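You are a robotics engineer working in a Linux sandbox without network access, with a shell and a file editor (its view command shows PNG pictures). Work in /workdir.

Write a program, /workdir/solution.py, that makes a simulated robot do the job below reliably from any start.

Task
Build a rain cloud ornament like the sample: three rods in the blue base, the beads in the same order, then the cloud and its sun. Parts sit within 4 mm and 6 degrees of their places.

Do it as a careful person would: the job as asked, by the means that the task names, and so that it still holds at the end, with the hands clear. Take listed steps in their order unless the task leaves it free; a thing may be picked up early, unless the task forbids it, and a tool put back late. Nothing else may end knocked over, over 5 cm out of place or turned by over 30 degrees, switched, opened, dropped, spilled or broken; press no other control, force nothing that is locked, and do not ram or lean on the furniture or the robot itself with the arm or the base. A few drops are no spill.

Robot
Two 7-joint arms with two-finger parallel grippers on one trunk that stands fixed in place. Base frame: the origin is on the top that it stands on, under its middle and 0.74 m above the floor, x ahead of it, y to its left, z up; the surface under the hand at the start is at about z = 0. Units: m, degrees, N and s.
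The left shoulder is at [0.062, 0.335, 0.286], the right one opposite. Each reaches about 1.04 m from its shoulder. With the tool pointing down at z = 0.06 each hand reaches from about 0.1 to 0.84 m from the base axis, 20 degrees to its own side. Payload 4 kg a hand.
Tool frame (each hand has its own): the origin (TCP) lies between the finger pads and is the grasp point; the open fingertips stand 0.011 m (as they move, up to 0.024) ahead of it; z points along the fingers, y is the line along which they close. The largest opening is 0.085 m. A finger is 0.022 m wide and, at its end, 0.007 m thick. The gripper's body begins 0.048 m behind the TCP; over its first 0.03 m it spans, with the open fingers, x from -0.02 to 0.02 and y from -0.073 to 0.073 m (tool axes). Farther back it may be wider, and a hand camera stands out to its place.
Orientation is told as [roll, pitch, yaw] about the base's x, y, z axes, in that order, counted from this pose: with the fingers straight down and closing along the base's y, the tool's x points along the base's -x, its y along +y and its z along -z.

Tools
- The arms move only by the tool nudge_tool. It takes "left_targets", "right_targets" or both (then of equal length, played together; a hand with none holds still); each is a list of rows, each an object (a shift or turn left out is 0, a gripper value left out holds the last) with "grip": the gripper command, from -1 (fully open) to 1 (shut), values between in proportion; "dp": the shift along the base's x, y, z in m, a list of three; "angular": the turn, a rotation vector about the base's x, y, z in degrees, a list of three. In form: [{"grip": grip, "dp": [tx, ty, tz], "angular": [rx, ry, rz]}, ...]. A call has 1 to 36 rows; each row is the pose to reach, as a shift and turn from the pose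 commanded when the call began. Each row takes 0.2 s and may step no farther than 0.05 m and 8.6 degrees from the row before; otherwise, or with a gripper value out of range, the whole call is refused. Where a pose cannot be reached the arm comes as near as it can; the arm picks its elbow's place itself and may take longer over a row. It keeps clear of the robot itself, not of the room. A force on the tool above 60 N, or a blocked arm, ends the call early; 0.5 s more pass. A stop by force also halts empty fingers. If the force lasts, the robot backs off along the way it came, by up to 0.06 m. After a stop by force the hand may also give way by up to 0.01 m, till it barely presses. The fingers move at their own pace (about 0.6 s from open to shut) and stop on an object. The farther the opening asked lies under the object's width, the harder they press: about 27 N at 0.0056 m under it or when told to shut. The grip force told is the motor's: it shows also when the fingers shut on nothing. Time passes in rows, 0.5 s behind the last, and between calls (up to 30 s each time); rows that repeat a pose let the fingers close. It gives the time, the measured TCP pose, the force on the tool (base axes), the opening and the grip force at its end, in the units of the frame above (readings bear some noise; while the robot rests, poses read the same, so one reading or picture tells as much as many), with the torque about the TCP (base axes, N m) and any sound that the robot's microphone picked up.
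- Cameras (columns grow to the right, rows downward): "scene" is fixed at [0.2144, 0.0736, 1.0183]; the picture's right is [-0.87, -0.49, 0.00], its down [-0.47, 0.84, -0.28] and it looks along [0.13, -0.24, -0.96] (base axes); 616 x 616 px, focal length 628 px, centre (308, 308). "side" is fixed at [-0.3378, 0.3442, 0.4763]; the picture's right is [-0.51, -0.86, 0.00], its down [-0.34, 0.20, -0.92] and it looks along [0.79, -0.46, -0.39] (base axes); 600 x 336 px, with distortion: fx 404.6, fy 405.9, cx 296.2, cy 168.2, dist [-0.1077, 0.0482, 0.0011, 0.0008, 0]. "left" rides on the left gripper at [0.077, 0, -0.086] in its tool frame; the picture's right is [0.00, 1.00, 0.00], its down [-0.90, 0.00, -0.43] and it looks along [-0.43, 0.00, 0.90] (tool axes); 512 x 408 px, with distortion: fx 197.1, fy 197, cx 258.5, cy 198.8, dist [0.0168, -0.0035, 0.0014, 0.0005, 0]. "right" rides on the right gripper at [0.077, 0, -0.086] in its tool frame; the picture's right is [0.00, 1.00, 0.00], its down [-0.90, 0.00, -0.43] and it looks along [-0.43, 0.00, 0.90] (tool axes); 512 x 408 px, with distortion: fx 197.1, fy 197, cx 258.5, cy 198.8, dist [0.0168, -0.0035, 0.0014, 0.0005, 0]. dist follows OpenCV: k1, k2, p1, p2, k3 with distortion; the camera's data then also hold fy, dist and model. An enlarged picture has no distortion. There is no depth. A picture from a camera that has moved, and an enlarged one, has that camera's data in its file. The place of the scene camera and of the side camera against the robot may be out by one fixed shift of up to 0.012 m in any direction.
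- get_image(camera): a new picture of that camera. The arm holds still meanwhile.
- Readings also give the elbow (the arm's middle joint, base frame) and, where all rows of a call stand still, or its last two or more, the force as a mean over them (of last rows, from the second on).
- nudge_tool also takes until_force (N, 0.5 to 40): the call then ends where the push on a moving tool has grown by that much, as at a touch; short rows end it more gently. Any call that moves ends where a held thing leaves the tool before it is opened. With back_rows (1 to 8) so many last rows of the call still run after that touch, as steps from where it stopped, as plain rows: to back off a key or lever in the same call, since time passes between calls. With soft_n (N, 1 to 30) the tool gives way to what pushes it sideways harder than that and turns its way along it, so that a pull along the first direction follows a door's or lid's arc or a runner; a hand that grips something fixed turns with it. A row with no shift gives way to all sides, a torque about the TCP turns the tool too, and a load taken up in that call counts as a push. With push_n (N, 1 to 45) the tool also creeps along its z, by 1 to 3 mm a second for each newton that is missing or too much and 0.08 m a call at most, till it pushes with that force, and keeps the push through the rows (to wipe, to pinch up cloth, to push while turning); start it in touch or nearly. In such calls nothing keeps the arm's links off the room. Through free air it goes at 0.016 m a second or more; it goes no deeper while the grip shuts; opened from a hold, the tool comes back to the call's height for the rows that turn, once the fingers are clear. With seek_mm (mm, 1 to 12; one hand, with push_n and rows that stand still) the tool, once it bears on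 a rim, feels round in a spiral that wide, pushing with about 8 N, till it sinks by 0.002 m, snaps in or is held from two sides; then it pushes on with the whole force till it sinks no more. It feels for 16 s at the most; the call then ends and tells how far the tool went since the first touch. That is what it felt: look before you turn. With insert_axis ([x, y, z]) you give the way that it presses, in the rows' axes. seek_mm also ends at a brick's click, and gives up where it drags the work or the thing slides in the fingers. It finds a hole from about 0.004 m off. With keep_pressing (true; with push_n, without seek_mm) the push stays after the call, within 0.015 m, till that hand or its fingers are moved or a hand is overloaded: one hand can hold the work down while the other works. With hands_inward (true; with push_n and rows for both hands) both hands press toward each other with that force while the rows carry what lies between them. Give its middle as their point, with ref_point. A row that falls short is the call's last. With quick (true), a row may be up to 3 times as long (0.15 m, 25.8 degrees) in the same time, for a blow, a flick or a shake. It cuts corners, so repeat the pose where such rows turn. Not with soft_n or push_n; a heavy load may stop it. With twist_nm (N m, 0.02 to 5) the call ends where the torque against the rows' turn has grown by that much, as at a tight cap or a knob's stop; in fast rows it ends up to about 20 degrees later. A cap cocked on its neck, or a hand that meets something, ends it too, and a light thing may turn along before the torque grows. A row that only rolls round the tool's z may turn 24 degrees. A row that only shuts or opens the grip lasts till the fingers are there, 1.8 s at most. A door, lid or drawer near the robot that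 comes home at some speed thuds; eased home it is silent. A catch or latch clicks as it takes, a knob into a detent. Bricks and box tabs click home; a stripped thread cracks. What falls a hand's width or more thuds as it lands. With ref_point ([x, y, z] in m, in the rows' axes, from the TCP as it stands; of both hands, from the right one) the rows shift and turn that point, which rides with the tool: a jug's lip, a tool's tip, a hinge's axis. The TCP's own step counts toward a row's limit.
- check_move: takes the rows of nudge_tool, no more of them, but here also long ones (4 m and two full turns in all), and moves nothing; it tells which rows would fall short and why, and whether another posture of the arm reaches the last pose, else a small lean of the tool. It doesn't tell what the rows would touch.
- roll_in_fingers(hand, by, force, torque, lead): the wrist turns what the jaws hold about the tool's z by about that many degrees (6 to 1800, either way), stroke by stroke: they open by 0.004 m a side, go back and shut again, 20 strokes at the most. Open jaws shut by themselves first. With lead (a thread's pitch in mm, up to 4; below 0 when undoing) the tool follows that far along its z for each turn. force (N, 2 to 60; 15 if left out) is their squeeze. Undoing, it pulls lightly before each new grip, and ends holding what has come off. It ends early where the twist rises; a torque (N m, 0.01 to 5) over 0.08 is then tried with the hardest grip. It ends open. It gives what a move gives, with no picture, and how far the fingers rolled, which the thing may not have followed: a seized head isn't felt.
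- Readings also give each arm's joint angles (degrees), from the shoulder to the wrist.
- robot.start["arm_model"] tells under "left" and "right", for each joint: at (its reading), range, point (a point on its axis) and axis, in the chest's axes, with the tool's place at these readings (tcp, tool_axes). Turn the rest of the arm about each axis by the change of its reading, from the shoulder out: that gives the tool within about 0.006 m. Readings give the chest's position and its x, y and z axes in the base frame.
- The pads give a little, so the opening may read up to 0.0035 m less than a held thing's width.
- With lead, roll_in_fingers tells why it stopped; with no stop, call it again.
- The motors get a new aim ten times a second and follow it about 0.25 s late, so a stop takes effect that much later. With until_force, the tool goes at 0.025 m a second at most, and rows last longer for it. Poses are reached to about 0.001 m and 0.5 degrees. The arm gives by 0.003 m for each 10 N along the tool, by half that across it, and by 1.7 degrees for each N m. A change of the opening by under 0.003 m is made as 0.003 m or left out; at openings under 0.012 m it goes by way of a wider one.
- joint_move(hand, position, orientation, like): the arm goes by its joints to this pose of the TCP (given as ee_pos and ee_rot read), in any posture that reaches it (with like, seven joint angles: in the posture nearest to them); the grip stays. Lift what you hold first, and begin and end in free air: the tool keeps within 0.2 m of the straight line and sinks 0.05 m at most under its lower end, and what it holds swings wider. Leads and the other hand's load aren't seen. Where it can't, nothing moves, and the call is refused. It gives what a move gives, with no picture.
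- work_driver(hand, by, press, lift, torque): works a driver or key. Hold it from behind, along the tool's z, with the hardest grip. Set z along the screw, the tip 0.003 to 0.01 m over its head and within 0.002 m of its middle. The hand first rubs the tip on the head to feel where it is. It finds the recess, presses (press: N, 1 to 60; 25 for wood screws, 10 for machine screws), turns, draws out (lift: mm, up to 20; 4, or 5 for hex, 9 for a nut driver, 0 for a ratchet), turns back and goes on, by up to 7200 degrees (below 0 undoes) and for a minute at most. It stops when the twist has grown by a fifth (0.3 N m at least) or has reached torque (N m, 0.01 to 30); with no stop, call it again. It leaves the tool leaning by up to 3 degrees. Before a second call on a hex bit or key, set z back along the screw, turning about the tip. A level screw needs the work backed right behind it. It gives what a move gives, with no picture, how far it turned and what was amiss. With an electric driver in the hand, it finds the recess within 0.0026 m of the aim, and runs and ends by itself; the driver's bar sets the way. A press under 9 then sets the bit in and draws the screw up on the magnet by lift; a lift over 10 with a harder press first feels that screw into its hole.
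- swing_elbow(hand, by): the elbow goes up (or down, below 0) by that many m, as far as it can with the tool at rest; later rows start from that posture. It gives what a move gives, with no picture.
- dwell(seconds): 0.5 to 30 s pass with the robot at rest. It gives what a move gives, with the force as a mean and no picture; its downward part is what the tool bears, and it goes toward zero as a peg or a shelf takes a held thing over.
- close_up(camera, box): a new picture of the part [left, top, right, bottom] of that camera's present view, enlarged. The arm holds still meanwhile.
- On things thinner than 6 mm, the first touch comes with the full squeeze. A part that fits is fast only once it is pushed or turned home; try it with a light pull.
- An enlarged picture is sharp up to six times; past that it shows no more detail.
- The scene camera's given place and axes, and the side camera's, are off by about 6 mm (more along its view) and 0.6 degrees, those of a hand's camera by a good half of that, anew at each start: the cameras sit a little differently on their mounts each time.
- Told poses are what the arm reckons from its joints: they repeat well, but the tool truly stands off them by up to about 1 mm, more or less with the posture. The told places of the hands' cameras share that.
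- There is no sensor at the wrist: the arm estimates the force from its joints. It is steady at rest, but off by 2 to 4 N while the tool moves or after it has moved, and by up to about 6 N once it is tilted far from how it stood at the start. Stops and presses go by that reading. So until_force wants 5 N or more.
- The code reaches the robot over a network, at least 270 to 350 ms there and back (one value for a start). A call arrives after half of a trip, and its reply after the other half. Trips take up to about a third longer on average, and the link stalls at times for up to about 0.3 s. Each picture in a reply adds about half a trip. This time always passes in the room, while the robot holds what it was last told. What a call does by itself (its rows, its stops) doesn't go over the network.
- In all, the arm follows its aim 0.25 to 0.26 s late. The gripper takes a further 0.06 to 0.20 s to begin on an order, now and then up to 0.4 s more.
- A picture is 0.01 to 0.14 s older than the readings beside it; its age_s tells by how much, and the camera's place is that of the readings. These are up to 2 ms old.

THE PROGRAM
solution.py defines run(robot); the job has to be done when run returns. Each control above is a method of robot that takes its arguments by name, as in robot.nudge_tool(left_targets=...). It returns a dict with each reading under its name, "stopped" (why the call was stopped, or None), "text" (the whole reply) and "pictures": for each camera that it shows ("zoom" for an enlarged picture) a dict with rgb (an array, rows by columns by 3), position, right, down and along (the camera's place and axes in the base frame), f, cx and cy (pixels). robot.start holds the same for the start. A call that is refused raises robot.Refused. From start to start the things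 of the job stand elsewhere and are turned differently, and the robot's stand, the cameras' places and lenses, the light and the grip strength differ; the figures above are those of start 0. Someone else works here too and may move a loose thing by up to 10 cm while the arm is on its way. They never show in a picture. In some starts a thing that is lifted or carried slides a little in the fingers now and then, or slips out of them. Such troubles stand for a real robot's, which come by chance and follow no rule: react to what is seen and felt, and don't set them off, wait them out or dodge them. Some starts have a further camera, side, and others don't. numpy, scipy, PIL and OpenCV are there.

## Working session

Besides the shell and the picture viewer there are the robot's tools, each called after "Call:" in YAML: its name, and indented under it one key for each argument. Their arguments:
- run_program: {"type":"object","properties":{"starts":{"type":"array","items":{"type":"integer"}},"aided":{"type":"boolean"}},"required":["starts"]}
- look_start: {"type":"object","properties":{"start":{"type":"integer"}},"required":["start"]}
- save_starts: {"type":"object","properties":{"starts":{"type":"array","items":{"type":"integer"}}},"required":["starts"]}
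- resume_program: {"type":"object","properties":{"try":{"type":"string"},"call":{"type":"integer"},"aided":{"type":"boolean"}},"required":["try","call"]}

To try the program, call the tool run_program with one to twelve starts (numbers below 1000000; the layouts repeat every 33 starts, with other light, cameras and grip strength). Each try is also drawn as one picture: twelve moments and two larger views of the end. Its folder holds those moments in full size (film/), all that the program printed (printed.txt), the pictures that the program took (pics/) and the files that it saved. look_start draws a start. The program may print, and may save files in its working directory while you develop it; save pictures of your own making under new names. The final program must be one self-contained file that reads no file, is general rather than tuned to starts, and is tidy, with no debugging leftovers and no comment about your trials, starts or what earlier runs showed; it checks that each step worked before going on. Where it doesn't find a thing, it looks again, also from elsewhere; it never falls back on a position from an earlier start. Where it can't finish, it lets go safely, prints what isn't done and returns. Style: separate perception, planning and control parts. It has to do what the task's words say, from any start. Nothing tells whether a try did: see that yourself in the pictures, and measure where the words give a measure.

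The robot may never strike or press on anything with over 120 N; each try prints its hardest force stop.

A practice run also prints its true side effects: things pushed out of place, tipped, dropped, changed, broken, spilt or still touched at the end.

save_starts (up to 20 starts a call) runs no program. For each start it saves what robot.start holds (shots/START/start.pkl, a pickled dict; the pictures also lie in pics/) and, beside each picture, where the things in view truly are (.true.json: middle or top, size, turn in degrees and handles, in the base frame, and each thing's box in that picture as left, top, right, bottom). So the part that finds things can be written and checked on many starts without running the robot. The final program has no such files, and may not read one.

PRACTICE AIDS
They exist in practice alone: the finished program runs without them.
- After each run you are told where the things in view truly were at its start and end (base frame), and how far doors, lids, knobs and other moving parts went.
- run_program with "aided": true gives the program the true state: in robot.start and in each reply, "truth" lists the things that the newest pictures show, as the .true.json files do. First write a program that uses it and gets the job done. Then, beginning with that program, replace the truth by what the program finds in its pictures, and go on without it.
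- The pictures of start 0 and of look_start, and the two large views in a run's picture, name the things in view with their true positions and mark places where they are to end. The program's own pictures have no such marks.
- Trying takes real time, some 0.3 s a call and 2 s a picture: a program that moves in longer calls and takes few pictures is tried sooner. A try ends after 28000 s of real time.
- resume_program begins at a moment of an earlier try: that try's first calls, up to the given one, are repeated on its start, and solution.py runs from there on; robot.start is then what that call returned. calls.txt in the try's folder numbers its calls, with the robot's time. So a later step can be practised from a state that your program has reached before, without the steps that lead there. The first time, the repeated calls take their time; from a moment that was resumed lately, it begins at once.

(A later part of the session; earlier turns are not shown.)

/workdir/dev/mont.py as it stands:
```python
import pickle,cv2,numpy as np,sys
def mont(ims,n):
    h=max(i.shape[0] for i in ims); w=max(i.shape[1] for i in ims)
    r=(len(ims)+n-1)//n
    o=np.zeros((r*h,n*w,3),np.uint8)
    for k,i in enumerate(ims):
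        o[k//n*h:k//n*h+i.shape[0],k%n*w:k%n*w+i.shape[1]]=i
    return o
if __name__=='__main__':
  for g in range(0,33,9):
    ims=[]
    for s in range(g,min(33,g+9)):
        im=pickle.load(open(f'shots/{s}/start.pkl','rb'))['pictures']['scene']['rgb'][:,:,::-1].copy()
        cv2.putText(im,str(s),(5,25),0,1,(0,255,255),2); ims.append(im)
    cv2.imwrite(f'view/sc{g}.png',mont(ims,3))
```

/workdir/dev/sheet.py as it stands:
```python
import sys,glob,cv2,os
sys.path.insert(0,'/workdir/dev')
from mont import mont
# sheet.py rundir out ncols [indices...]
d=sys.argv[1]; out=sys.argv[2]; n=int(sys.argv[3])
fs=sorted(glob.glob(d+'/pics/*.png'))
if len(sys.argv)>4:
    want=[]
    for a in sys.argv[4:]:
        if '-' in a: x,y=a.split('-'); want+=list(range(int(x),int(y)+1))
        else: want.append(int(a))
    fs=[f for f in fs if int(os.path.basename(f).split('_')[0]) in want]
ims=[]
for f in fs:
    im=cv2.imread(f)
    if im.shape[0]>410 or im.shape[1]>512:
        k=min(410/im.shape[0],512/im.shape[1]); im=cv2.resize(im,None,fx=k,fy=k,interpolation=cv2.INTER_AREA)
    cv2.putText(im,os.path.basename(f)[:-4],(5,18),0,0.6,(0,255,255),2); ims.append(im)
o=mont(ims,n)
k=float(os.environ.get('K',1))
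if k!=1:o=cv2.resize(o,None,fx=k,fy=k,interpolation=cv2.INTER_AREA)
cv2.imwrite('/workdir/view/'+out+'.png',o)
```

```bash
cd /workdir && sed -n 1,420p src/40_job.py
```

```text
# ======================================================================================
# The job
# ======================================================================================


class Lookout:
    """Takes the hands' cameras to where they can tell what the scene doesn't know yet."""

    # Azimuths to choose from, and slants, of the looks at a place where something went wrong.
    CLOSE_BY = [((0, 90, 180, 270), 5), ((45, 225), 35), ((135, 315), 35)]
    # High postures (inward pan, stoop, bend, nod, roll): a first round, then views from elsewhere.
    ROUND = [(45, -5, 85, 5), (90, -5, 85, 5), (-10, -5, 85, 12)]
    ELSEWHERE = [(20, 15, 70, 5), (60, 15, 70, 5), (-50, -5, 85, 10), (90, -5, 85, 0, 70), (90, -5, 85, 0, -70),
                 (0, 10, 75, 0, 90), (0, 10, 75, 0, -90), (45, 25, 65, 0, 90), (45, 25, 65, 0, -90)]
    ENOUGH_EDGES = 45  # a view that shows no more edge points of a thing tells nothing about it

    def __init__(self, arms):
        self.arms, self.hands, self.scene = arms, arms.hands, arms.scene
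        self.surveyed = False
        self.letdowns = []  # points at which a close look did not show what was expected
        self.bead_colours = Counter()  # as the sample has them

    def missing(self):
        """The kinds of which fewer things are known than there must be."""
        known = self.scene.things + [hand.load for hand in self.hands if hand.load]
        short = Counter(Scene.COUNTS) - Counter(thing.kind for thing in known)
        short["bead"] += len(self.bead_colours - Counter(thing.colour for thing in known))
        return list(+short)

    def onto(self, view, subject=None):
        """A view in which all known things but its subject may be in the way."""
        loads = [Thing(hand.load.kind, hand.aim @ hand.load.pose) for hand in self.hands if hand.load]
        return view.past([thing for thing in self.scene.things if thing is not subject] + loads)

    def first_survey(self):
        for hand in self.hands:
            seated = self._calibrate(hand)
            self.arms.draw_in(hand)
            if not (self._calibrate(hand) or seated):
                raise Setback(f"the {hand.name} camera doesn't see its fingers")
        for hand in self.hands:
            views = hand.panorama()
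            hand.camera.cast = colour_cast(views, self.scene.table_points())
            self.scan(hand, views)
        for hand in self.hands:
            for form in self.ROUND[1:]:
                self._scan_from(hand, form)
        self.surveyed = True

    @staticmethod
    def _calibrate(hand):
        return hand.opening > WIDE_OPEN - MM and calibrate(hand.view_of(outline_points("fingers", hand.pose), 8 * MM))

    def search(self, wanting, around=None):
        """Looks round for whatever is missing, and then from further places for as long as wanting() holds."""
        for azimuths, slant in self.CLOSE_BY:
            if around is not None and self.missing():
                with contextlib.suppress(Setback):
                    hand = self.look_at(around, 0.36, azimuths, slant)
                    self.scan(hand, hand.panorama())
        for forms, worthwhile in ((self.ROUND, self.missing), (self.ELSEWHERE, wanting)):
            for hand, form in itertools.product(sorted(self.hands, key=lambda h: h.pose[2, 3]), forms):
                if worthwhile():
                    self._scan_from(hand, form)

    def _scan_from(self, hand, form):
        joints = high_posture(hand.arm, *form)
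        if self.arms.space(hand).gaps(joints)[0] > 0.015:
            with contextlib.suppress(Setback):
                self.arms.go(hand, joints)
                self.scan(hand, hand.panorama())

    def scan(self, hand, views):
        """Adds the missing things that these views suggest and that an enlarged view confirms."""
        self.scene.map_table(views)
        for thing in self.scene.all(*Scene.PATCHES):
            if thing.seat is None and thing.lean < 10:
                self._reconsider(thing, [self.onto(view, thing) for view in views])
        self.recheck([thing for thing in self.scene.all("bead", *Scene.PATCHES) if thing.seat is None], views)
        for kind in self.missing():
            if kind in Scene.PATCHES:
                self._scan_large(hand, views, kind)
        if self.scene.one("holder") and {"rod", "sun"} & set(self.missing()):
            self._scan_holder(hand, views)
        if "bead" in self.missing():
            self._scan_beads(hand, views)
        for kind in self.missing() if self.surveyed else ():
            if kind in ("rod", "cloud", "sun"):
                self._scan_fallen(hand, views, kind)
        note('scan', hand.name, 'missing', self.missing(), len(self.scene.all('bead')), things=[(t.kind, t.pose, t.colour, t.seat) for t in self.scene.things], open=self.scene.open_points)  # DEV

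    def _reconsider(self, thing, views):
        """Places a large thing anew where it fits clearly better, as its long edges also fit when shifted along."""
        shape = SHAPES[thing.kind]
        match = locate(shape, [thing.pose], views, UNMOVED, 6 * MM, 1.5 * MM)
        if match.count > self.ENOUGH_EDGES:
            rival = locate(shape, [thing.pose, thing.pose @ turn(z=180)], views, RESTING, 0.048, 3 * MM)
            if rival.count > self.ENOUGH_EDGES and rival.quality > max(0.6, match.quality + 0.12):
                note('REPLACED', thing, round(match.quality, 2), round(rival.quality, 2), rival.count, (rival.pose - thing.pose)[:3, 3] * 1000, turn_between(thing.pose, rival.pose), fit=(thing.kind, rival.pose))  # DEV
                self.scene.forget(thing)
                self.scene.add(Thing(thing.kind, rival.pose))

    def _scan_large(self, hand, views, kind):
        for rough in self.scene.large_spots(kind, views)[:2]:
            view = hand.view_of(outline_points(kind, rough.pose), 0.015)
            match = locate(SHAPES[kind], [rough.pose, rough.pose @ turn(z=180)], [view], RESTING, 6 * MM, 1.5 * MM)
            note('  large', kind, round(rough.quality, 2), round(match.quality, 2), view.frames(outline_points(kind, match.pose)).mean().round(2), fit=(kind, match.pose))  # DEV
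            if match.quality > 0.6 and view.frames(outline_points(kind, match.pose)).mean() > 0.6:
                self.scene.add(Thing(kind, match.pose))
                return

    def _scan_holder(self, hand, views):
        holder = self.scene.one("holder")
        if not any(view.frames(holder.middle) for view in views):
            return
        places = [("rod", holder.pose @ rod) for rod in RODS_IN_HOLDER] + [("sun", holder.pose @ SUN_IN_HOLDER)]
        view = hand.view_of(np.vstack([outline_points(HEADS[kind], pose) for kind, pose in places]), 0.015)
        for kind, pose in places:
            refuted = sum(length(point - pose[:3, 3]) < 0.01 for point in self.letdowns) > 1
            if kind in self.missing() and not refuted and not self.scene.near(pose[:3, 3], [kind], 0.015):
                match = locate(SHAPES[HEADS[kind]], [pose], [view], Freedom((4, 4, 1), (1, 1, 2)), 6 * MM, 0.7 * MM)
                note('  in holder', kind, round(match.quality, 2), match.count, fit=(HEADS[kind], match.pose))  # DEV
                if match.quality > 0.4:
                    self.scene.add(Thing(kind, pose))

    def _scan_beads(self, hand, views):
        enlarged = []
        for spot in self.scene.round_spots(views)[:14]:
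            if not any(self.scene.in_sight(spot, view) for view in views):
                continue
            view = next((view for view in enlarged if view.frames(spot, 45)), None)
            if view is None:
                view = hand.view_of(spot, 0.06)
                enlarged = enlarged[-2:] + [view]
            match = locate_bead(spot, self.scene.floor(spot), [view], 6 * MM, MM)
            bead = Thing("bead", match.pose, bead_colour(match.pose, [view]))
            note('  bead', bead.colour, round(match.quality, 2), bead.middle * 1000, round(bead.lean), fit=('bead', match.pose))  # DEV
            if match.quality > 0.58 and self.scene.in_sight(bead.middle, view):
                self.scene.add(bead)

    def _scan_fallen(self, hand, views, kind):
        matches = [locate(SHAPES[kind], [rough.pose], [hand.view_of(outline_points(kind, rough.pose), 0.03)],
                          FALLEN, 4 * MM, MM) for rough in self.scene.fallen_spots(kind, views)[:3]]
        for rough in best_first(matches)[:1]:
            points, close = outline_points(kind, rough.pose), []
            face = rough.pose[:3, 1] * np.sign(rough.pose[:3, 1] @ (hand.pose[:3, 3] - points[0]))
            aspect = ([bearing(face)], 40) if kind == "sun" and face[2] < 0.5 else self.CLOSE_BY[0]
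            hand = self.look_at(points.mean(axis=0), 0.22, *aspect)
            aside, here = 0.02 * unit(np.cross(rough.pose[:3, 2 if kind == "rod" else 0], UP)), hand.aim
            for side in (1, -1):
                hand.move(shift(*(side * aside)) @ here)
                view = self.onto(hand.view_of(points, 0.03))
                close.append((view.by_tint() if kind == "rod" else view).without_edges(self.scene.things))
            match = pin_down(kind, rough.pose, close)
            if kind == "cloud" and match.quality < 0.7:  # it may lean on something
                match = max(match, *(pin_down(kind, rough.pose, close, roll) for roll in (-50, -25, 25, 50)),
                            key=lambda found: found.quality)
            part = Thing(kind, match.pose)
            note('  fallen', kind, round(rough.quality, 2), round(match.quality, 2), match.count, Thing(kind, match.pose).middle * 1000, round(Thing(kind, match.pose).lean, 1), fit=(kind, match.pose), rough=rough.pose, known=[(t.kind, t.pose) for t in self.scene.things])  # DEV
            if match.quality > (0.5 if kind == "sun" else 0.6) and part.middle[2] > -0.01:
                self.scene.add(part)

    def look_at(self, point, distance, azimuths, slant):
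        """Brings an empty hand's camera to face a point; gives that hand."""
        options = [(*plan_look(self.arms.space(hand), hand.posture(), point, distance, azimuths, slant), hand)
                   for hand in self.hands if not hand.load]
        for _, joints, hand in sorted(options, key=lambda option: option[0]):
            if joints is not None:
                with contextlib.suppress(Setback):
                    self.arms.go(hand, joints)
                    return hand
        raise Setback("there is no place to look from")

    def side_views(self, pose, points, distance):
        """Yields hands with their views of points, from the near and the far long side of a pose by turns."""
        sides = (-90, 90) if pose[:3, 1] @ pose[:3, 3] > 0 else (90, -90)
        for slant, side in itertools.product((50, 35, 62), sides):
            with contextlib.suppress(Setback):
                hand = self.look_at(points.mean(axis=0), distance, [bearing(pose[:3, 0]) + side], slant)
                yield hand, hand.view_of(points, 0.015)

    def read_sample(self):
        """The sample's bead colours, rod by rod from the bottom up, and the side of its lettering."""
        sample = self.scene.one("sample")
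        for _, view in self.side_views(sample.pose, outline_points("sample", sample.pose), 0.3):
            match = locate(SHAPES["sample"], [sample.pose, sample.pose @ turn(z=180)], [view], RESTING, 8 * MM, MM)
            base = match.pose @ BASE_IN_SAMPLE
            order = [[bead_colour(base @ bead_seat(rod, level), [view]) for level in range(3)] for rod in range(3)]
            front = lettered_side(base, [view])
            at_hand = [bead.colour for bead in self.scene.all("bead")]
            plausible = all(sum(order, []).count(colour) >= min(at_hand.count(colour), 3) for colour in at_hand)
            note('sample', round(match.quality, 2), order, front, plausible, fit=('sample', match.pose))  # DEV
            if match.quality > 0.5 and front and plausible:
                sample.pose, self.bead_colours = match.pose, Counter(sum(order, []))
                return order, front
        raise Setback("the sample could not be read")

    def orient_base(self, front):
        """Turns the base's frame so that its lettering is on the same side as the sample's."""
        base = self.scene.one("base")
        for _, view in self.side_views(base.pose, outline_points("base", base.pose), 0.27):
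            self.measure(base, view)
            side = lettered_side(base.pose, [view])
            note('base side', side, bearing(base.pose[:3, 0]))  # DEV
            if side:
                self.scene.update(base, base.pose @ turn(z=0 if side == front else 180))
                return
        raise Setback("the base's lettering could not be seen")

    def measure(self, thing, view):
        """Corrects a thing's pose from a close view; forgets the thing if it is no longer there."""
        view = self.onto(view, thing)
        if thing.kind == "bead":
            match = locate_bead(thing.middle, self.scene.floor(thing.middle), [view], 9 * MM, MM)
        elif thing.kind in HEADS:
            shape = SHAPES[HEADS[thing.kind] if thing.lean < 30 else thing.kind]
            view = view.by_tint() if shape is SHAPES["rod"] else view
            match = locate(shape, [thing.pose], [view], Freedom((9, 9, 0.5), (0.3, 0.3, 3)), 8 * MM, 0.5 * MM)
        else:
            flips = (0, 180) if thing.kind == "cloud" else (0,)
            guesses = [thing.pose @ turn(z=flip + yaw) for flip in flips for yaw in (0, -1.5, 1.5)]
            match = locate(SHAPES[thing.kind], guesses, [view], RESTING, 8 * MM, MM)
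        note('measure', thing, round(match.quality, 2), match.count, (match.pose - thing.pose)[:3, 3] * 1000, 'z', round(match.pose[2, 3] * 1000, 1), 'lean', round(Thing('bead', match.pose).lean), fit=(thing.kind, match.pose))  # DEV
        if match.quality < 0.5:
            self.scene.forget(thing)
            self.letdowns.append(thing.pose[:3, 3])
            raise Setback(f"the {thing} is not where it was")
        self.scene.update(thing, match.pose)
        if thing.kind == "bead":
            thing.colour = bead_colour(match.pose, [view])

    def recheck(self, things, views):
        """Forgets those things that the views show to be gone; gives the poses of those seen well."""
        seen = {}
        for thing in things:
            match = locate(SHAPES[thing.kind], [thing.pose], [self.onto(view, thing) for view in views],
                           UNMOVED, 6 * MM, 1.5 * MM)
            if match.count > 45: note('  near', thing, round(match.quality, 2), match.count, (match.pose - thing.pose)[:3, 3] * 1000, fit=(thing.kind, match.pose))  # DEV
            if match.count > self.ENOUGH_EDGES and match.quality > 0.55:
                seen[thing] = match.pose
            elif match.count > self.ENOUGH_EDGES and match.quality < 0.3:
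                self.scene.forget(thing)
        return seen

    def check_around(self, hand, centre):
        """Makes sure that the things near one are where they were, and corrects their poses."""
        near = self.scene.near(centre.middle, ("bead", *Scene.PATCHES), 0.08)
        near = [thing for thing in near if thing is not centre]
        if near:
            view = hand.view_of(np.vstack([outline_points(thing.kind, thing.pose) for thing in near]), 0.01)
            for thing, pose in self.recheck(near, [view]).items():
                self.scene.update(thing, pose)
        for thing in near:
            if thing not in self.scene.things:
                raise Setback(f"the {thing} is not where it was")

    def measure_load(self, hand):
        """Corrects the pose of a held thing; tells whether it was made out."""
        views, here = [], hand.aim
        if hand.load.kind == "rod":  # it shows so little that it has to be seen against two backgrounds
            hand.move(raised(here, 0.025))
            views.append(hand.view_of_load())
            hand.move(here)
        views.append(hand.view_of_load())
        match = locate_held(hand.load, views, 0.0)
        if match.quality < 0.6 and hand.load.kind != "bead":
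            lower = locate_held(hand.load, views, 18 * MM)
            match = lower if lower.quality > match.quality + 0.1 else match
        note('held', hand.load, round(match.quality, 2), match.count, (match.pose - hand.load.pose)[:3, 3] * 1000, turn_between(hand.load.pose, match.pose), 'w', hand.opening, fit=(hand.load.kind, views[-1].tool @ match.pose), prior=hand.load.pose)  # DEV
        seen = match.quality > (0.35 if hand.load.kind == "rod" else 0.45)
        if seen:
            hand.load.pose = match.pose
        return seen

    def measure_mouth(self, hand, seat):
        """The displacement of what a part goes into or onto from where the base alone would have it."""
        base = self.scene.one("base")
        if seat.kind == "rod" or hand.would_see([hand.aim], outline_points("base", base.pose))[0] > 0.2:
            self.measure(base, hand.view_of(outline_points("base", base.pose), 0.012))
        if seat.kind == "rod":
            return np.eye(4)
        if seat.kind == "sun":
            cloud = base.pose @ CLOUD_SEAT
            view = self.onto(hand.view_of(place(cloud, SLOT), 0.035), self.scene.one("cloud"))
            match = locate(SHAPES["cloud"], [cloud], [view], Freedom((4, 4, 0.4), (0.5, 0.3, 2)), 4 * MM, 0.4 * MM)
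            note('mouth cloud', round(match.quality, 2), match.count, (inverse(cloud) @ match.pose)[:3, 3] * 1000, turn_between(cloud, match.pose), fit=('cloud', match.pose))  # DEV
            if match.quality < 0.35:
                raise Setback("the cloud's slot is not to be seen")
            return match.pose @ inverse(cloud)
        rods = [rod.pose for rod in self.scene.fitted()
                if rod.kind == "rod" and (seat.kind == "cloud" or abs(rod.seat[0, 3] - seat.pose[0, 3]) < MM)]
        tips = np.array([place(rod, (0, 0, ROD_LENGTH)) for rod in rods])
        view = hand.view_of(tips, 0.015)
        matches = [locate(SHAPES["rod tip"], [rod], [view], Freedom((3, 3, 0.1), (0.5, 0.5, 0.1)), 3 * MM, 0.3 * MM)
                   for rod in rods]
        offsets = [place(match.pose, (0, 0, ROD_LENGTH)) - tip
                   for match, tip in zip(matches, tips) if match.quality > 0.35]
        for match in matches: note('mouth rod', round(match.quality, 2), match.count, np.array(offsets).ravel() * 1000, fit=('rod tip', match.pose))  # DEV
        return shift(*(np.min(offsets, axis=0) + np.max(offsets, axis=0)) / 2) if offsets else np.eye(4)

    def shows_seated(self, seat, view):
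        """Whether a view shows a part of the right kind and colour in a seat."""
        pose = self.scene.one("base").pose @ seat.pose
        shape = SHAPES[HEADS.get(seat.kind, seat.kind)]
        view = self.onto(view, next((part for part in self.scene.things if part.seat is seat.pose), None))
        match = locate(shape, [pose], [view], Freedom((2, 2, 2), (2, 2, 2)), 4 * MM, 0.6 * MM)
        middle = shape.edges[:, 0].mean(axis=0)
        note('seated?', seat, round(match.quality, 2), match.count, (place(match.pose, middle) - place(pose, middle)) * 1000, turn_between(pose, match.pose), fit=(seat.kind, match.pose))  # DEV
        return (match.quality > 0.42 and length(place(match.pose, middle) - place(pose, middle)) < 4 * MM
                and length(turn_between(pose, match.pose)) < 6
                and (seat.kind != "bead" or bead_colour(match.pose, [view]) == seat.colour))

    def sees_seated(self, seat, hand):
        """The same for a new view, enlarged to just that seat."""
        pose = self.scene.one("base").pose @ seat.pose
        return self.shows_seated(seat, hand.view_of(outline_points(seat.kind, pose), 0.015))

    def inspect(self, seats):
        """Those of some seats that are seen to be filled, from at most two side views."""
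        base, filled = self.scene.one("base"), []
        points = np.vstack([outline_points(seat.kind, base.pose @ seat.pose) for seat in seats]
                           + [outline_points("base", base.pose)])
        for hand, view in itertools.islice(self.side_views(base.pose, points, 0.27), 2):
            self.measure(base, view)
            filled += [seat for seat in seats
                       if seat not in filled and (self.shows_seated(seat, view) or self.sees_seated(seat, hand))]
            if len(filled) == len(seats):
                break
        return filled


class Builder:
    """Puts the ornament together, part by part."""

    ATTEMPTS = 10
    SAG = 18 * MM  # room that is left under a part until it is seen not to have slid down
    PROBES = np.vstack([(0, 0), (0, 0), circle(0, 0, 1.5, 5), circle(0, 0, 3.2, 7)]) * MM  # offsets tried at a mouth

    def __init__(self, robot):
        self.hands = [Hand(robot, name) for name in ("left", "right")]
        around = [circle(*hand.arm.shoulder[:2], 0.14, 16) for hand in self.hands]
        around += [circle(*hand.pose[:2, 3], 0.05, 16) for hand in self.hands]
        self.scene = Scene(list(MAST_SOLIDS), np.vstack(around))
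        self.arms = Arms(self.hands, self.scene)
        self.lookout = Lookout(self.arms)
        self.front = self.oriented_base = self.origin = None

    def build(self):
        """Does the job; gives a list of what is not done."""
        try:
            self.lookout.first_survey()
            self.lookout.search(self.lookout.missing)
            if not self.scene.one("sample"):
                raise Setback("the sample was not found")
            order, self.front = self.lookout.read_sample()
        except Setback as setback:
            return [f"the whole ornament ({setback})"]
        seats = plan_seats(order)
        for number, seat in enumerate(seats):
            trouble = self.fill(seat)
            if trouble:
                return [f"{seat} ({trouble})", *map(str, seats[number + 1:])]
        seats = [seat for seat in seats if seat.kind != "rod"]  # by now the rods show only by what they carry
        try:
            filled = self.lookout.inspect(seats)
        except Setback as setback:
            return [f"the last check ({setback})"]
        return [f"{seat} (not seen in its place)" for seat in seats if seat not in filled]

    def stand_clear(self):
        for hand in self.hands:
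            if hand.load:
                self.put_back(hand)
            self.arms.withdraw(hand, 0.3)

    def fill(self, seat):
        """Brings a part to its seat, whatever goes wrong on the way; else gives the last setback."""
        def wanting():
            return not hand and not self.scene.loose(seat.kind, seat.colour)

        trouble, spot, unsure = None, None, False
        for _ in range(self.ATTEMPTS):
            try:
                hand = next((hand for hand in self.hands if hand.load), None)
                if not self.find_base(spot):
                    return Setback("the base was not found")
                if unsure and not hand and self.lookout.inspect([seat]):
                    return self.record(seat)
                if trouble:
                    self.lookout.search(wanting, spot)
                    if wanting():
                        return Setback(f"no {seat} was found")
                    if not self.find_base(spot):
                        continue
                unsure = False
                hand = hand or self.fetch(seat)
                unsure = True
                self.fit(hand, seat)
                if self.lookout.sees_seated(seat, hand):
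                    return self.record(seat)
                raise Setback(f"the {seat} is not seen in its place")
            except Setback as setback:
                note('SETBACK', setback, scene=[(t.kind, t.pose, t.colour, t.seat) for t in self.scene.things])  # DEV
                print(f"Setback: {setback}.")
                trouble, spot = setback, min(self.hands, key=lambda hand: hand.pose[2, 3]).pose[:3, 3] * (1, 1, 0)
                self.recover()
        return trouble

    def record(self, seat):
        self.scene.add(Thing(seat.kind, self.scene.one("base").pose @ seat.pose, seat.colour, seat.pose))

    def recover(self):
        for hand in self.hands:
            if hand.load and not hand.holding():
                print(f"The {hand.name} hand has lost the {hand.load}.")
                hand.load = None
            if hand.pose[2, 3] < 0.2:
                self.arms.withdraw(hand, 0.22)
```

```bash
cd /workdir && ls runs/058_start420/pics | grep png | tr '\n' ' ' | sed 's/\.png//g'
```

```text
000_left 000_right 000_scene 000_side 001_left 002_right 003_zoom 009_zoom 010_zoom 018_zoom 019_zoom 020_zoom 021_zoom 022_zoom 023_zoom 025_zoom 026_zoom 027_zoom 028_zoom 029_zoom 030_zoom 031_zoom 032_zoom 034_zoom 035_zoom 036_zoom 037_zoom 038_zoom 039_zoom 040_zoom 042_zoom 043_zoom 044_zoom 047_zoom 048_zoom 054_zoom 055_zoom 058_zoom 059_zoom 060_zoom 061_zoom 064_zoom 068_zoom 075_zoom 077_zoom 087_zoom 089_zoom 091_zoom 099_zoom 104_zoom 105_zoom 115_zoom 117_zoom 119_zoom 128_zoom 132_zoom 133_zoom 142_zoom 144_zoom 147_zoom 155_zoom 159_zoom 160_zoom 167_zoom 169_zoom 170_zoom 178_zoom 184_zoom 185_zoom 193_zoom 195_zoom 196_zoom 204_zoom 208_zoom 209_zoom 216_zoom 218_zoom 219_zoom 227_zoom 232_zoom 233_zoom 237_zoom 238_zoom 239_zoom 240_zoom 243_zoom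 244_zoom 252_zoom 254_zoom 255_zoom 262_zoom 268_zoom 269_zoom 276_zoom 279_zoom 280_zoom 287_zoom 292_zoom 293_zoom 297_zoom 298_zoom 307_zoom 308_zoom 312_zoom 313_zoom 315_zoom 316_zoom 317_zoom 320_zoom 321_zoom 322_zoom 323_zoom 329_zoom 330_zoom 337_zoom 339_zoom 340_zoom 348_zoom 353_zoom 356_zoom 357_zoom 359_zoom 364_zoom 365_zoom 372_zoom 375_zoom 376_zoom 383_zoom 389_zoom 390_zoom 395_zoom 396_zoom 399_zoom 400_zoom 401_zoom 402_zoom 407_zoom 408_zoom 411_zoom 412_zoom 413_zoom 414_zoom 420_zoom 421_zoom 424_zoom 425_zoom 428_zoom 429_zoom 430_zoom 431_zoom 432_zoom 435_zoom 436_zoom 437_zoom 439_zoom 441_zoom 442_zoom 443_zoom 447_zoom 448_zoom 449_zoom 450_zoom 452_zoom 453_zoom 454_zoom 459_zoom 460_zoom 463_zoom 464_zoom 465_zoom 466_zoom 473_zoom 474_zoom 486_zoom 491_zoom 503_zoom 504_zoom 508_zoom 509_zoom 511_zoom 512_zoom 513_zoom 517_zoom 518_zoom 524_zoom 526_zoom 527_zoom 534_zoom 542_zoom 549_zoom 551_zoom 552_zoom 559_zoom 563_zoom 564_zoom 574_zoom 576_zoom 577_zoom 583_zoom 587_zoom 588_zoom 596_zoom 598_zoom 599_zoom 605_zoom 608_zoom 
```

```bash
cd /workdir && K=0.55 python dev/sheet.py runs/058_start420 a 7 389-474
```

```text
(no output)
```

View /workdir/view/a.png

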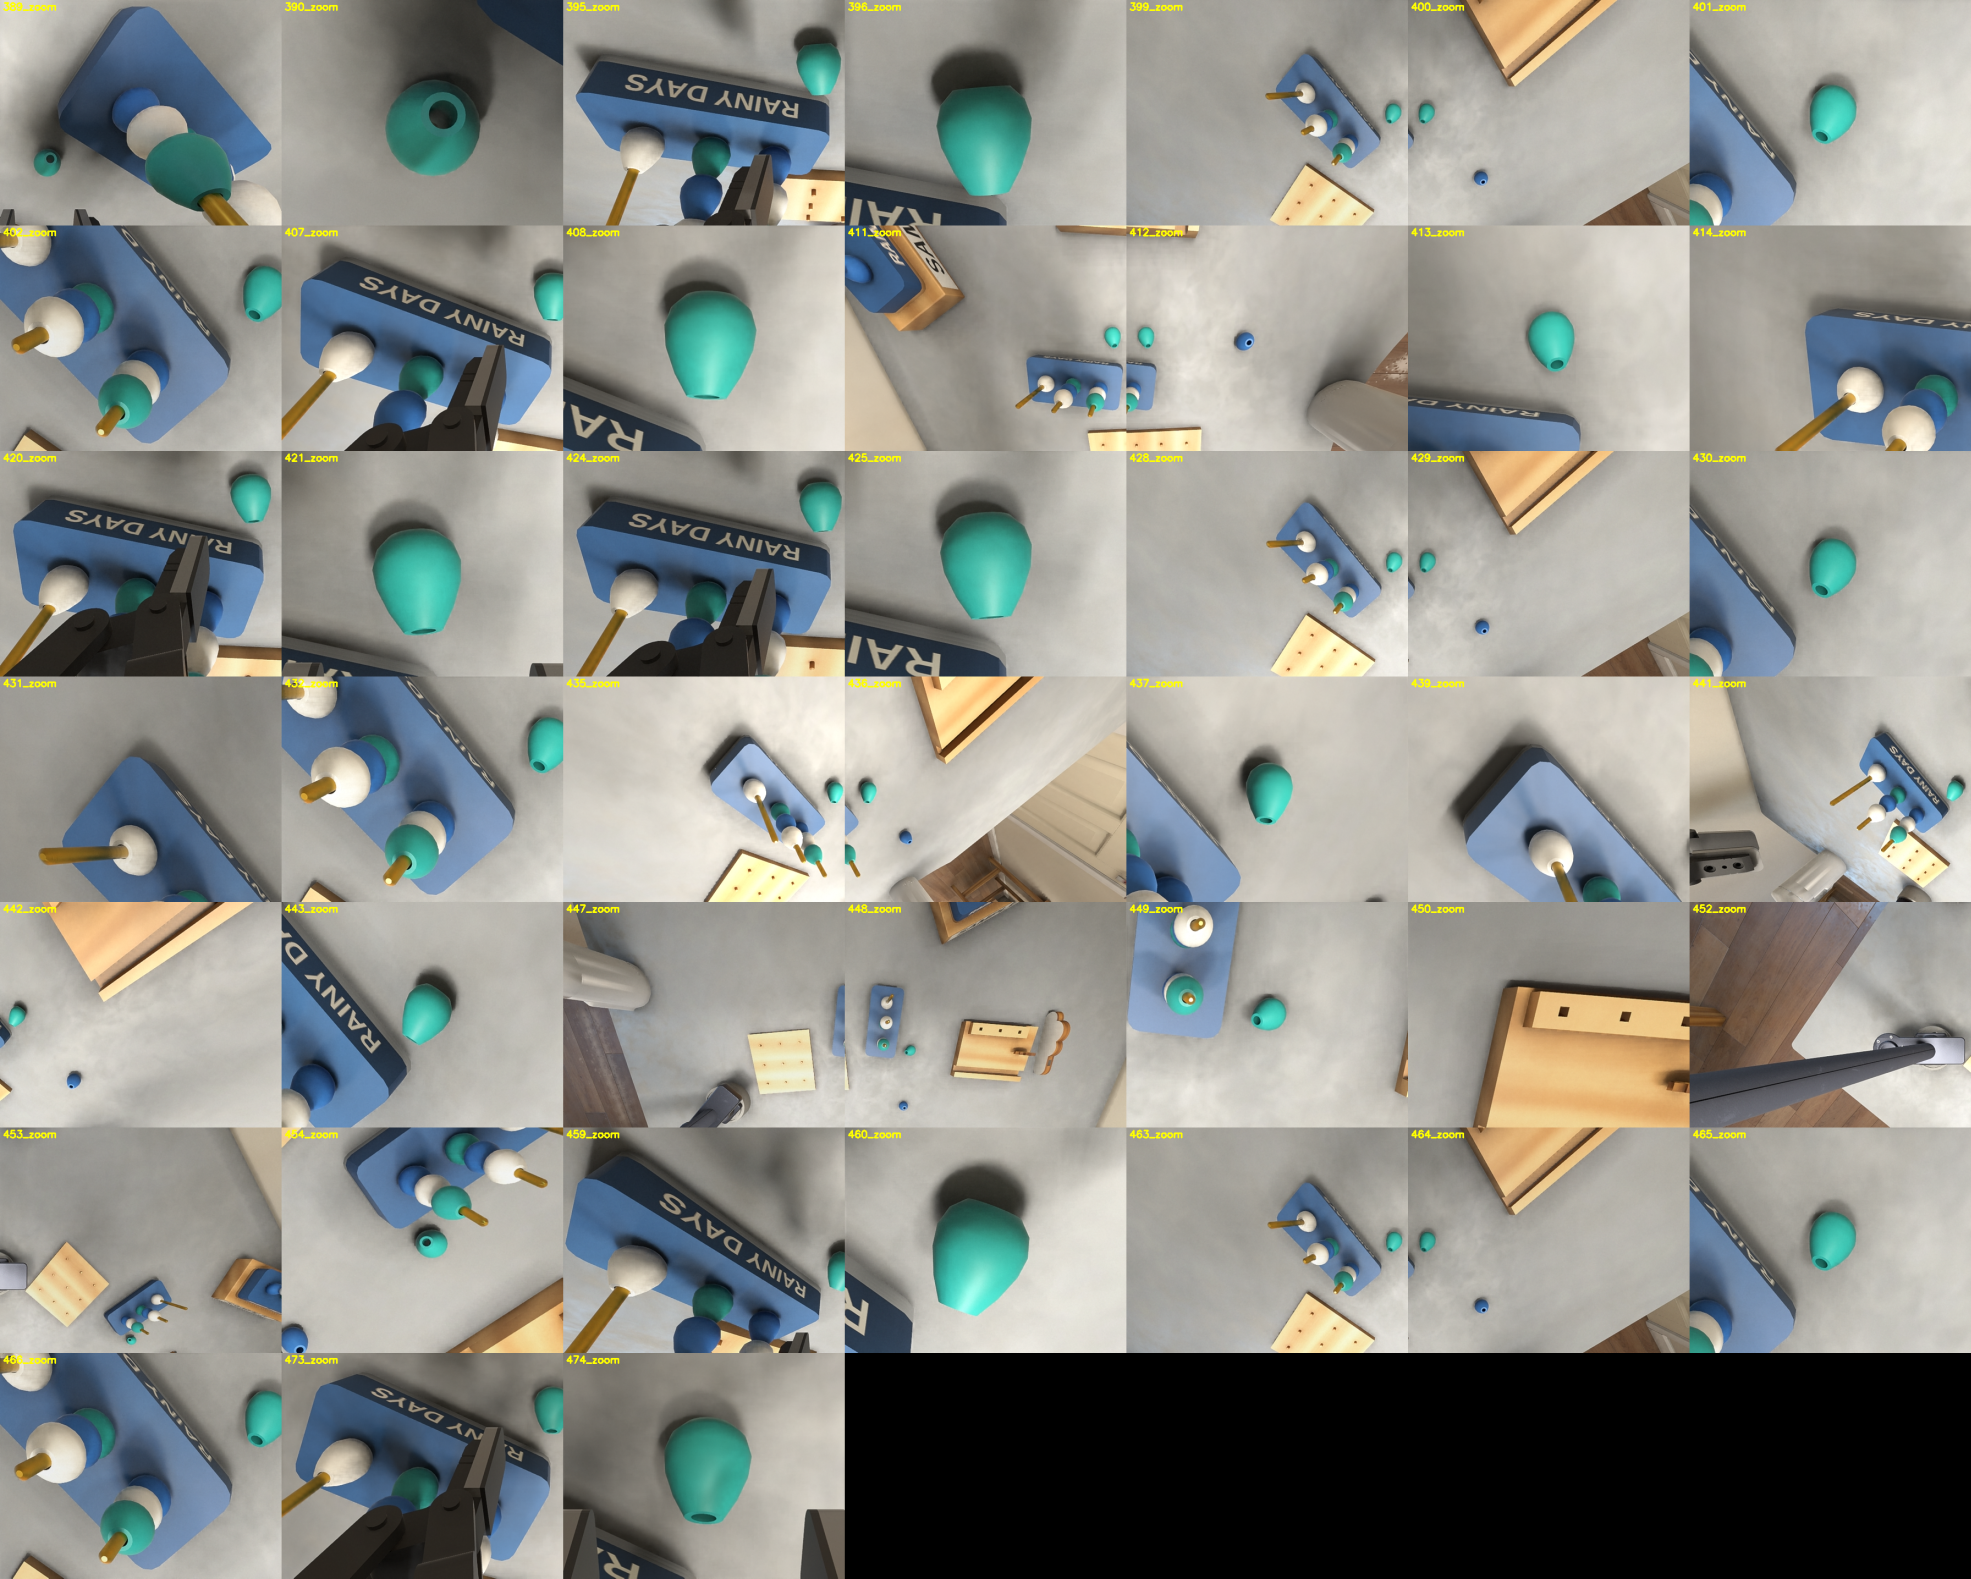

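```bash
cd /workdir && sed -n 420,720p src/40_job.py | grep -v '# DEV'
```

```text
                self.arms.withdraw(hand, 0.22)

    def find_base(self, around):
        """The base, which is sought and oriented anew if it has been lost; None if it is nowhere to be seen."""
        if not self.scene.one("base"):
            self.lookout.search(lambda: not self.scene.one("base"), around)
        base = self.scene.one("base")
        if base and base is not self.oriented_base:
            self.lookout.orient_base(self.front)
            self.oriented_base = base
        return base

    def choose(self, things, goals, hands, leeway=0.0):
        """The hand and the transfer that bring one of these things to a goal best, or None."""
        for step in (15, 4):
            options = []
            for hand, thing in itertools.product(hands, things):
                room = self.arms.room(hand, [thing], leeway)
                plan = plan_transfer(hand.arm, room, thing, goals, hand.posture(), step, misses=hand.misses)
                if plan:
                    options.append((plan.cost + 2 * hand.pose[2, 3], hand, plan))
            if options:
                return min(options, key=lambda option: option[0])[1:]
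        return None

    def fetch(self, seat):
        """Takes a part for a seat in a way that lets it be put there; gives the hand that holds it."""
        for _ in range(6):
            parts = self.scene.loose(seat.kind, seat.colour)
            if not parts:
                raise Setback(f"no {seat} was found")
            parts = [part for part in parts if self.scene.near(part.middle, ["base"], 0.02)] or parts
            goals = seat.goals(self.scene.one("base").pose)
            choice = self.choose(parts, goals, self.hands)
            if not choice:
                self.rearrange(parts, goals)
            elif self.take(*choice, goals):
                return choice[0]
        raise Setback(f"no {seat} can be taken")

    def stopovers(self, kind, goals):
        """Goals on the table from which one more transfer would bring a part to one of these goals."""
        found, rooms = [], {hand: self.arms.room(hand) for hand in self.hands}
        for pose in free_rests(kind, self.scene.room(), [hand.arm for hand in self.hands]):
            plans = [plan_transfer(hand.arm, room, Thing(kind, pose), goals, hand.posture(),
                                   worst_hold=2.5 if kind == "bead" else np.inf) for hand, room in rooms.items()]
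            if any(plans):
                found.append((min(plan.cost for plan in plans if plan), pose))
        found.sort(key=lambda option: option[0])
        standing = [(cost, pose) for cost, pose in found if pose[2, 2] > 0.7]
        lying = [(cost, pose) for cost, pose in found if pose[2, 2] <= 0.7]
        kept = found if kind in ("cloud", "sun") else standing[:3] + lying[:4]  # a few do for a round part
        return [goal for cost, pose in kept for goal in resting_goals(kind, pose, cost - found[0][0])]

    def stands(self, kind):
        """Goals for a part on free spots of the table, where it had best be upright."""
        poses = free_rests(kind, self.scene.room(), [hand.arm for hand in self.hands])
        return [goal for pose in poses for goal in resting_goals(kind, pose, 3 - 3 * pose[2, 2])]

    def rearrange(self, parts, goals):
        """Moves one of these parts to where it is fewer transfers from the goals, or else a bead out of the way."""
        for _ in range(2):
            goals = self.stopovers(parts[0].kind, goals)
            if self.shift_to(parts, goals) or parts[0].kind == "cloud" and self.relay_to(parts[0], goals):
                return
        for bead in self.scene.near(parts[0].middle, ["bead"], 0.15):
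            if self.shift_to([bead], self.stands("bead")):
                return
        self.drag(parts[0])
        self.scene.forget(parts[0])
        raise Setback(f"the {parts[0]} lay where no hand can take it")

    def drag(self, part):
        """Draws a part into the open with the shut fingertips pressed on it, if there is a way."""
        ways = ways_out(self.scene.room([part], sum((column_solids(hand.arm) for hand in self.hands), [])), part)
        options = [(*plan_stroke(hand.arm, self.arms.room(hand, [part]), part, ways, hand.posture(), hand.misses), hand)
                   for hand in self.hands]
        cost, touch, way, hand = min(options, key=lambda option: option[0])
        if not np.isfinite(cost):
            return
        hand.misses.append(touch)
        hand.grip(0.0)
        self.arms.go_to(hand, raised(touch, PICK_RISE))
        free = hand.move(raised(touch, 0.036))
        for _ in range(3):
            if free and not hand.feel(raised(hand.aim, -0.06), 2 * MM, force=5):
                pressed = raised(hand.aim, -2 * MM)
                stroke = straight_line(pressed, shift(*way / 3) @ pressed, 4 * MM)
                free = hand.follow([pressed, *stroke], until_force=25)
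        hand.move(raised(hand.aim, PICK_RISE))

    def shift_to(self, things, goals):
        """Sets about moving one of these things to a goal on the table; tells whether there was a way."""
        choice = self.choose(things, goals, self.hands)
        if choice and self.take(*choice, goals):
            self.set_down(choice[0], goals)
        return bool(choice)

    def relay_to(self, part, goals):
        """Like shift_to, but one hand holds the part upright in the air and the other takes it from there."""
        rests = free_rests(part.kind, self.scene.room(), [hand.arm for hand in self.hands])
        poses = np.array([raised(rest, height) for rest in rests if rest[2, 2] > 0.7 for height in (0.1, 0.18, 0.26)])
        aloft = [Goal(poses, 0, 0, exact=True)] if len(poses) else []
        first = self.choose([part], aloft, self.hands)
        if first and self.take(*first, aloft):
            giver, taker = first[0], self.arms.other(first[0])
            offered = self.hold_out(giver, poses)
            with self.arms.keeping_still(giver):
                second = offered and self.choose([offered], lifted(offered), [taker], 0.005)
                taken = second and self.take(*second, lifted(offered))
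            if not taken:
                self.give_up(giver, f"the {part} could not be handed over")
            self.set_down(taker, goals)
        return bool(first)

    def hold_out(self, giver, poses):
        """Brings a load to one of some poses at which the other hand can take it; gives it as it then is."""
        taker, kind, options = self.arms.other(giver), giver.load.kind, []
        tools = poses @ inverse(giver.load.pose)
        costs = descent_costs(self.arms.space(giver, leeway=0.005), tools, 0, giver.posture())
        for index in np.flatnonzero(np.isfinite(costs)):
            room = self.arms.room(taker, other_posture=giver.arm.joints(tools[index]))
            offered = Thing(kind, poses[index])
            plan = plan_transfer(taker.arm, room, offered, lifted(offered), taker.posture())
            if plan:
                options.append((costs[index] + plan.cost, index))
        if not options:
            return None
        self.arms.go_to(giver, tools[min(options)[1]])
        self.lookout.measure_load(giver)
        return Thing(kind, giver.aim @ giver.load.pose)

    def take(self, hand, plan, goals):
        """Looks at a thing from close by and picks it up; tells whether the plan still held."""
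        thing, colour, lean = plan.thing, plan.thing.colour, plan.thing.lean
        try:
            for _ in range(3):
                hand.grip(plan.opening)
                self.arms.go_to(hand, raised(plan.pick, PICK_RISE))
                self.lookout.check_around(hand, thing)
                self.lookout.measure(thing, hand.view_of(outline_points(thing.kind, thing.pose), 0.014))
                choice = self.choose([thing], goals, [hand], 0.005)
                if not choice or thing.colour != colour or abs(thing.lean - lean) > 30:
                    return False
                plan = choice[1]
                if length(turn_between(hand.aim, plan.pick)) < 8:
                    break
            self.scene.forget(thing)
            self.pick_up(hand, plan)
            return True
        finally:
            if not hand.load or not hand.holding():
                hand.misses.append(plan.pick)

    def pick_up(self, hand, plan):
        thing, above = plan.thing, raised(plan.pick, PICK_RISE)
        if length(turn_between(hand.aim, above)) >= 8:
            self.arms.go_to(hand, above)
        approach = straight_line(hand.aim, above) + straight_line(above, raised(plan.pick, 0.036), 0.02)
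        free = hand.follow(approach, plan.opening) and hand.feel(raised(plan.pick, 2 * MM * plan.hold.grazing), 4 * MM)
        advance = fingertip_reach(plan.hold.width) - fingertip_reach(plan.opening)
        if free and plan.hold.grazing:
            free = hand.feel(raised(plan.pick, -8 * MM - advance), MM)
        if not free:
            if hand.pose[2, 3] - plan.pick[2, 3] > 2.5 * MM:
                raise Setback(f"the fingers met something on their way to the {thing}")
            hand.move(raised(hand.aim, advance - 0.7 * MM if plan.hold.grazing else MM))
        self.origin = plan.pick @ plan.hold.pose
        felt_floor = plan.hold.grazing and not free and abs(thing.lean - 90) < 2
        grasp = inverse(raised(plan.pick, -0.8 * MM if felt_floor else hand.aim[2, 3] - plan.pick[2, 3])) @ self.origin
        hand.grip(0.0)
        low, high = (21 * MM, 31 * MM) if thing.kind == "bead" else plan.hold.width + np.array([-4, 2]) * MM
        if not low < hand.opening < high:
            hand.grip(plan.opening)
            raise Setback(f"the fingers did not close on the {thing}")
        hand.load = Thing(thing.kind, grasp, thing.colour)
        if self.arms.other(hand).load:
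            self.let_go(self.arms.other(hand), 0.0)
            self.origin = raised(self.origin, -self.origin[2, 3])
        if not hand.move(above, 0.02) or not hand.holding():
            raise Setback(f"the {thing} did not come along")

    def plan_release(self, hand, goals):
        """The pose at which the held thing is best let go."""
        for leeway in (0.0, 0.008):
            room = self.arms.room(hand, leeway=leeway)
            target = plan_put(hand.arm, room, hand.load.pose, hand.opening, goals, hand.posture())[1]
            if target is not None:
                return target
        return None

    def let_go(self, hand, rise):
        hand.grip(hand.opening + RELEASE_GAP)
        hand.load = None
        if abs(hand.aim[2, 1]) > 0.7:  # one finger is under the thing
            hand.move(hand.aim @ shift(z=-0.022), 6 * MM)
        hand.move(raised(hand.aim, rise))

    def set_down(self, hand, goals):
        """Stands the held thing on the table and looks at how it came to rest."""
        target = self.plan_release(hand, goals)
        thing = Thing(hand.load.kind, self.origin if target is None else target, hand.load.colour)
        tool = thing.pose @ inverse(hand.load.pose)
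        self.arms.go_to(hand, raised(tool, PICK_RISE))
        if hand.move(raised(tool, 0.036)):
            hand.feel(tool, 3 * MM)
        self.let_go(hand, PICK_RISE)
        self.scene.add(thing)
        self.lookout.measure(thing, hand.view_of(outline_points(thing.kind, thing.pose), 0.014))

    def put_back(self, hand):
        with contextlib.suppress(Setback):
            self.set_down(hand, self.stands(hand.load.kind) if hand.load.kind in ("bead", "cloud") else [])

    def peek(self, hand, seat, target):
        """The tool pose near a seat from which the camera sees both the part and where it goes."""
        base = self.scene.one("base").pose
        over = raised(target, (base @ seat.pose - target)[2, 3] + seat.entry + Seat.HOVER) @ inverse(hand.load.pose)
        offsets = np.vstack([(0, 0)] + [circle(0, 0, radius * MM, 12) for radius in (12, 20, 30, 45, 70, 100, 140)])
        poses = np.array([shift(*offset) @ over for offset in offsets])
        joints = hand.arm.joints(poses)
        gaps = self.arms.space(hand, leeway=0.005).gaps(joints)
        hindrance = np.maximum(8 - gaps / MM, 0) / 4 + np.maximum(-2 - hand.arm.slack(joints), 0)
        hindrance[1:] = np.maximum.accumulate(hindrance[1:].reshape(-1, 12)).ravel()
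        scores = (3 * hand.would_see(poses, place(base, seat.mouth())) - length(offsets) / 0.08 - hindrance
                  + 6 * np.minimum(hand.would_see(poses, outline_points("base", base)), 0.6))
        return poses[scores.argmax()]

    def fit(self, hand, seat):
        """Puts the held part in its seat, feeling around for the mouth if it meets a rim."""
        for probe in self.PROBES[:1] if crosswise(hand.load) else self.PROBES:
            target, mouth = self.line_up(hand, seat)
            if self.insert(hand, seat, shift(*probe) @ target, mouth):
                return
        self.give_up(hand, f"the {seat} did not go in")

    def line_up(self, hand, seat):
        """Holds the part over its seat and measures both; gives its pose to be and the mouth's offset."""
        base = self.scene.one("base")
        for attempt in itertools.count():
            target = self.plan_release(hand, seat.goals(base.pose))
            if target is None:
                self.give_up(hand, f"the {seat} can't be brought to its place as it is held")
            pose = self.peek(hand, seat, target)
            if attempt and length(turn_between(hand.aim, pose)) < 8 or attempt == 3:
                break
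            self.arms.go_to(hand, raised(pose, self.SAG))
            seen = self.lookout.measure_load(hand)
            if not hand.holding():
                raise Setback(f"the {seat} slipped out")
            if not seen and seat.kind in ("bead", "cloud"):
                self.give_up(hand, f"the {seat} has turned in the fingers")
        self.arms.go_to(hand, pose)
        in_base = inverse(base.pose) @ target
        mouth = self.lookout.measure_mouth(hand, seat)
        return base.pose @ in_base, mouth

    def give_up(self, hand, reason):
        """Puts the held part down, so that it can be taken afresh and in another way."""
        hand.misses.append(self.origin @ inverse(hand.load.pose))
        self.put_back(hand)
        raise Setback(reason)

    def insert(self, hand, seat, target, mouth):
        """Slides the held part into its seat by touch and lets it go; tells whether it left the hand."""
        lift = target[2, 3] - (self.scene.one("base").pose @ seat.pose)[2, 3]
        grasp = inverse(hand.load.pose)
        entry = mouth @ raised(target, seat.entry - lift) @ grasp
        home = (mouth @ target if seat.kind == "sun" else target) @ grasp
        end = home if seat.kind == "bead" else raised(home, -10 * MM)
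        over = raised(entry, max(hand.aim[2, 3] - entry[2, 3], 8 * MM))
        start = raised(hand.aim, over[2, 3] - hand.aim[2, 3])
        approach = [start, *straight_line(start, over, 0.015), over, *straight_line(over, raised(entry, 5 * MM))]
        free = hand.follow(approach) and hand.feel(raised(entry, -6 * MM), 1.5 * MM)
        if free and entry[2, 3] - home[2, 3] > 0.02:
            free = hand.feel(raised(home, 5 * MM), 5 * MM)
        free = free and hand.feel(end, 1.5 * MM)
        if entry[2, 3] - hand.pose[2, 3] > 5 * MM and hand.pose[2, 3] - home[2, 3] > 2.5 * MM and hand.holding():
            free = hand.feel(end, 1.5 * MM, force=18)
        depth = entry[2, 3] - hand.pose[2, 3]
        if hand.holding() and (depth < min(0.6 * seat.entry, 0.015) or free and seat.kind in ("cloud", "sun")):
            hand.move(raised(hand.aim, max(depth, 0) + Seat.HOVER))
            return False
        self.let_go(hand, max(depth + Seat.HOVER, 0.055))
        return True


def run(robot):
    builder = Builder(robot)
    try:
        left = builder.build()
    finally:
        builder.stand_clear()
    print("Not done: " + ", ".join(left) if left else "The ornament is built.")
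```

```bash
cd /workdir && md5sum solution.py && grep -n "def locate_bead" -A32 src/12_scene.py src/10_fit.py | cut -d- -f3- | head -70; grep -n "BEAD" src/*.py | head -40; cat runs/058_start420/pics/396_zoom.json; cat build.sh; ls dev
```

```text
42470d4284cb56b2b2cdca7c6ab09c7a  solution.py
src/12_scene.py:109:def locate_bead(centre, floor, views, reach, step):
    """The best match of a bead near a point, be it upright, upside down or on its side."""
    upright = shift(centre[0], centre[1], floor)
    standing, lying = Freedom((50, 50, 1), (1, 1, 0.1)), Freedom((50, 50, 1), (4, 4, 20))
    ways = [([upright], standing, 0.04), ([upright @ shift(z=BEAD_HEIGHT) @ turn(x=180)], standing, -0.04)]
    ways += [([upright @ turn(z=yaw) @ rest for yaw in range(0, 360, 10)], lying, 0)
             for rest in RESTS["bead"][1:] + ODD_RESTS["bead"]]
    matches = [(locate(SHAPES["bead"], guesses, views, freedom, reach, step), odds) for guesses, freedom, odds in ways]
    return max(matches, key=lambda pair: pair[0].quality + pair[1])[0]


def locate_fallen(kind, spot, view):
    """The best match of a part that rests in any way, or leans on something, in front of a spot."""
    reach, step, yaws = {"rod": (66, 3, range(0, 180, 4)), "cloud": (65, 5, range(0, 360, 10)),
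                         "sun": (24, 1.5, range(0, 360, 8))}[kind]
    toward = (view.pose[:3, 3] - spot) * (1, 1, 0) / (view.pose[2, 3] - spot[2])
    matches = []
    for rest in RESTS[kind] + ODD_RESTS.get(kind, []):
        foot = shift(*(spot + toward * Thing(kind, rest).middle[2]))
        match = locate(SHAPES[kind], [foot @ turn(z=yaw) @ rest for yaw in yaws], [view], FALLEN, reach * MM, step * MM)
        core = thing_balls(kind, match.pose)[:, :3]
        fitting = view.frames(core) if kind == "cloud" else colours(view.tones(core[None]))["yellow"]
        match.quality *= min(1.2 if kind == "sun" else 1, 2.5 * fitting.mean())
        matches.append(match)
    return max(matches, key=lambda match: match.quality)


def pin_down(kind, pose, views, roll=0):
    """The exact match of a fallen part, from a rough pose, rolled about its x, and close views from two places."""
    def turned(axis, angles):
        return [swung(pose, Thing(kind, pose).middle, angle * axis) for angle in angles]

    pose = turned(pose[:3, 0], [roll])[0]
src/00_head.py:89:BEAD_HEIGHT = 27 * MM
src/00_head.py:90:BEAD_BELLY = 9 * MM
src/00_head.py:103:    return shift(*HOLES[rod]) @ shift(z=level * BEAD_HEIGHT)
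src/12_scene.py:113:    ways = [([upright], standing, 0.04), ([upright @ shift(z=BEAD_HEIGHT) @ turn(x=180)], standing, -0.04)]
src/20_planning.py:279:    belly, lean = shift(z=BEAD_BELLY), bead.lean
{"position": [0.4619, -0.2473, 0.1285], "right": [-0.583, -0.8122, -0.0187], "down": [-0.4567, 0.3085, 0.8344], "along": [-0.672, 0.495, -0.5508], "f": 1121.4, "cx": 236.1, "cy": 471.0, "age_s": 0.019}#!/bin/bash
# build.sh dev [extra files] | final
cd /workdir
if [ "$1" = final ]; then cat src/*.py | grep -v '# DEV$' > solution.py
else shift; cat src/*.py "$@" dev/wrap.py > solution.py; fi
python -m py_compile solution.py && (python -m pyflakes solution.py 2>/dev/null; wc -l solution.py)
base.py
data.py
dur.py
ed.py
ends.py
extremes.py
fing.pkl
fing.py
grid.py
job_aided.py
job_calib.py
job_drop.py
job_flat.py
job_misfit.py
job_relay.py
job_resume.py
job_slip.py
k0.py
lay.py
log.sh
mock.py
mont.py
monte.py
monte_flat.py
mv.pkl
mv.py
rect.py
rep.py
resume.py
sb.py
sf1.py
sf2.py
shapefit.py
sheet.py
short.py
slides.py
slips.sh
t_calib.py
t_cast.py
t_fallen.py
t_held.py
t_open.py
t_phantom.py
t_pin.py
t_rival.py
t_rod.py
t_scene.py
t_tone.py
trace.py
why.py
wrap.py
```

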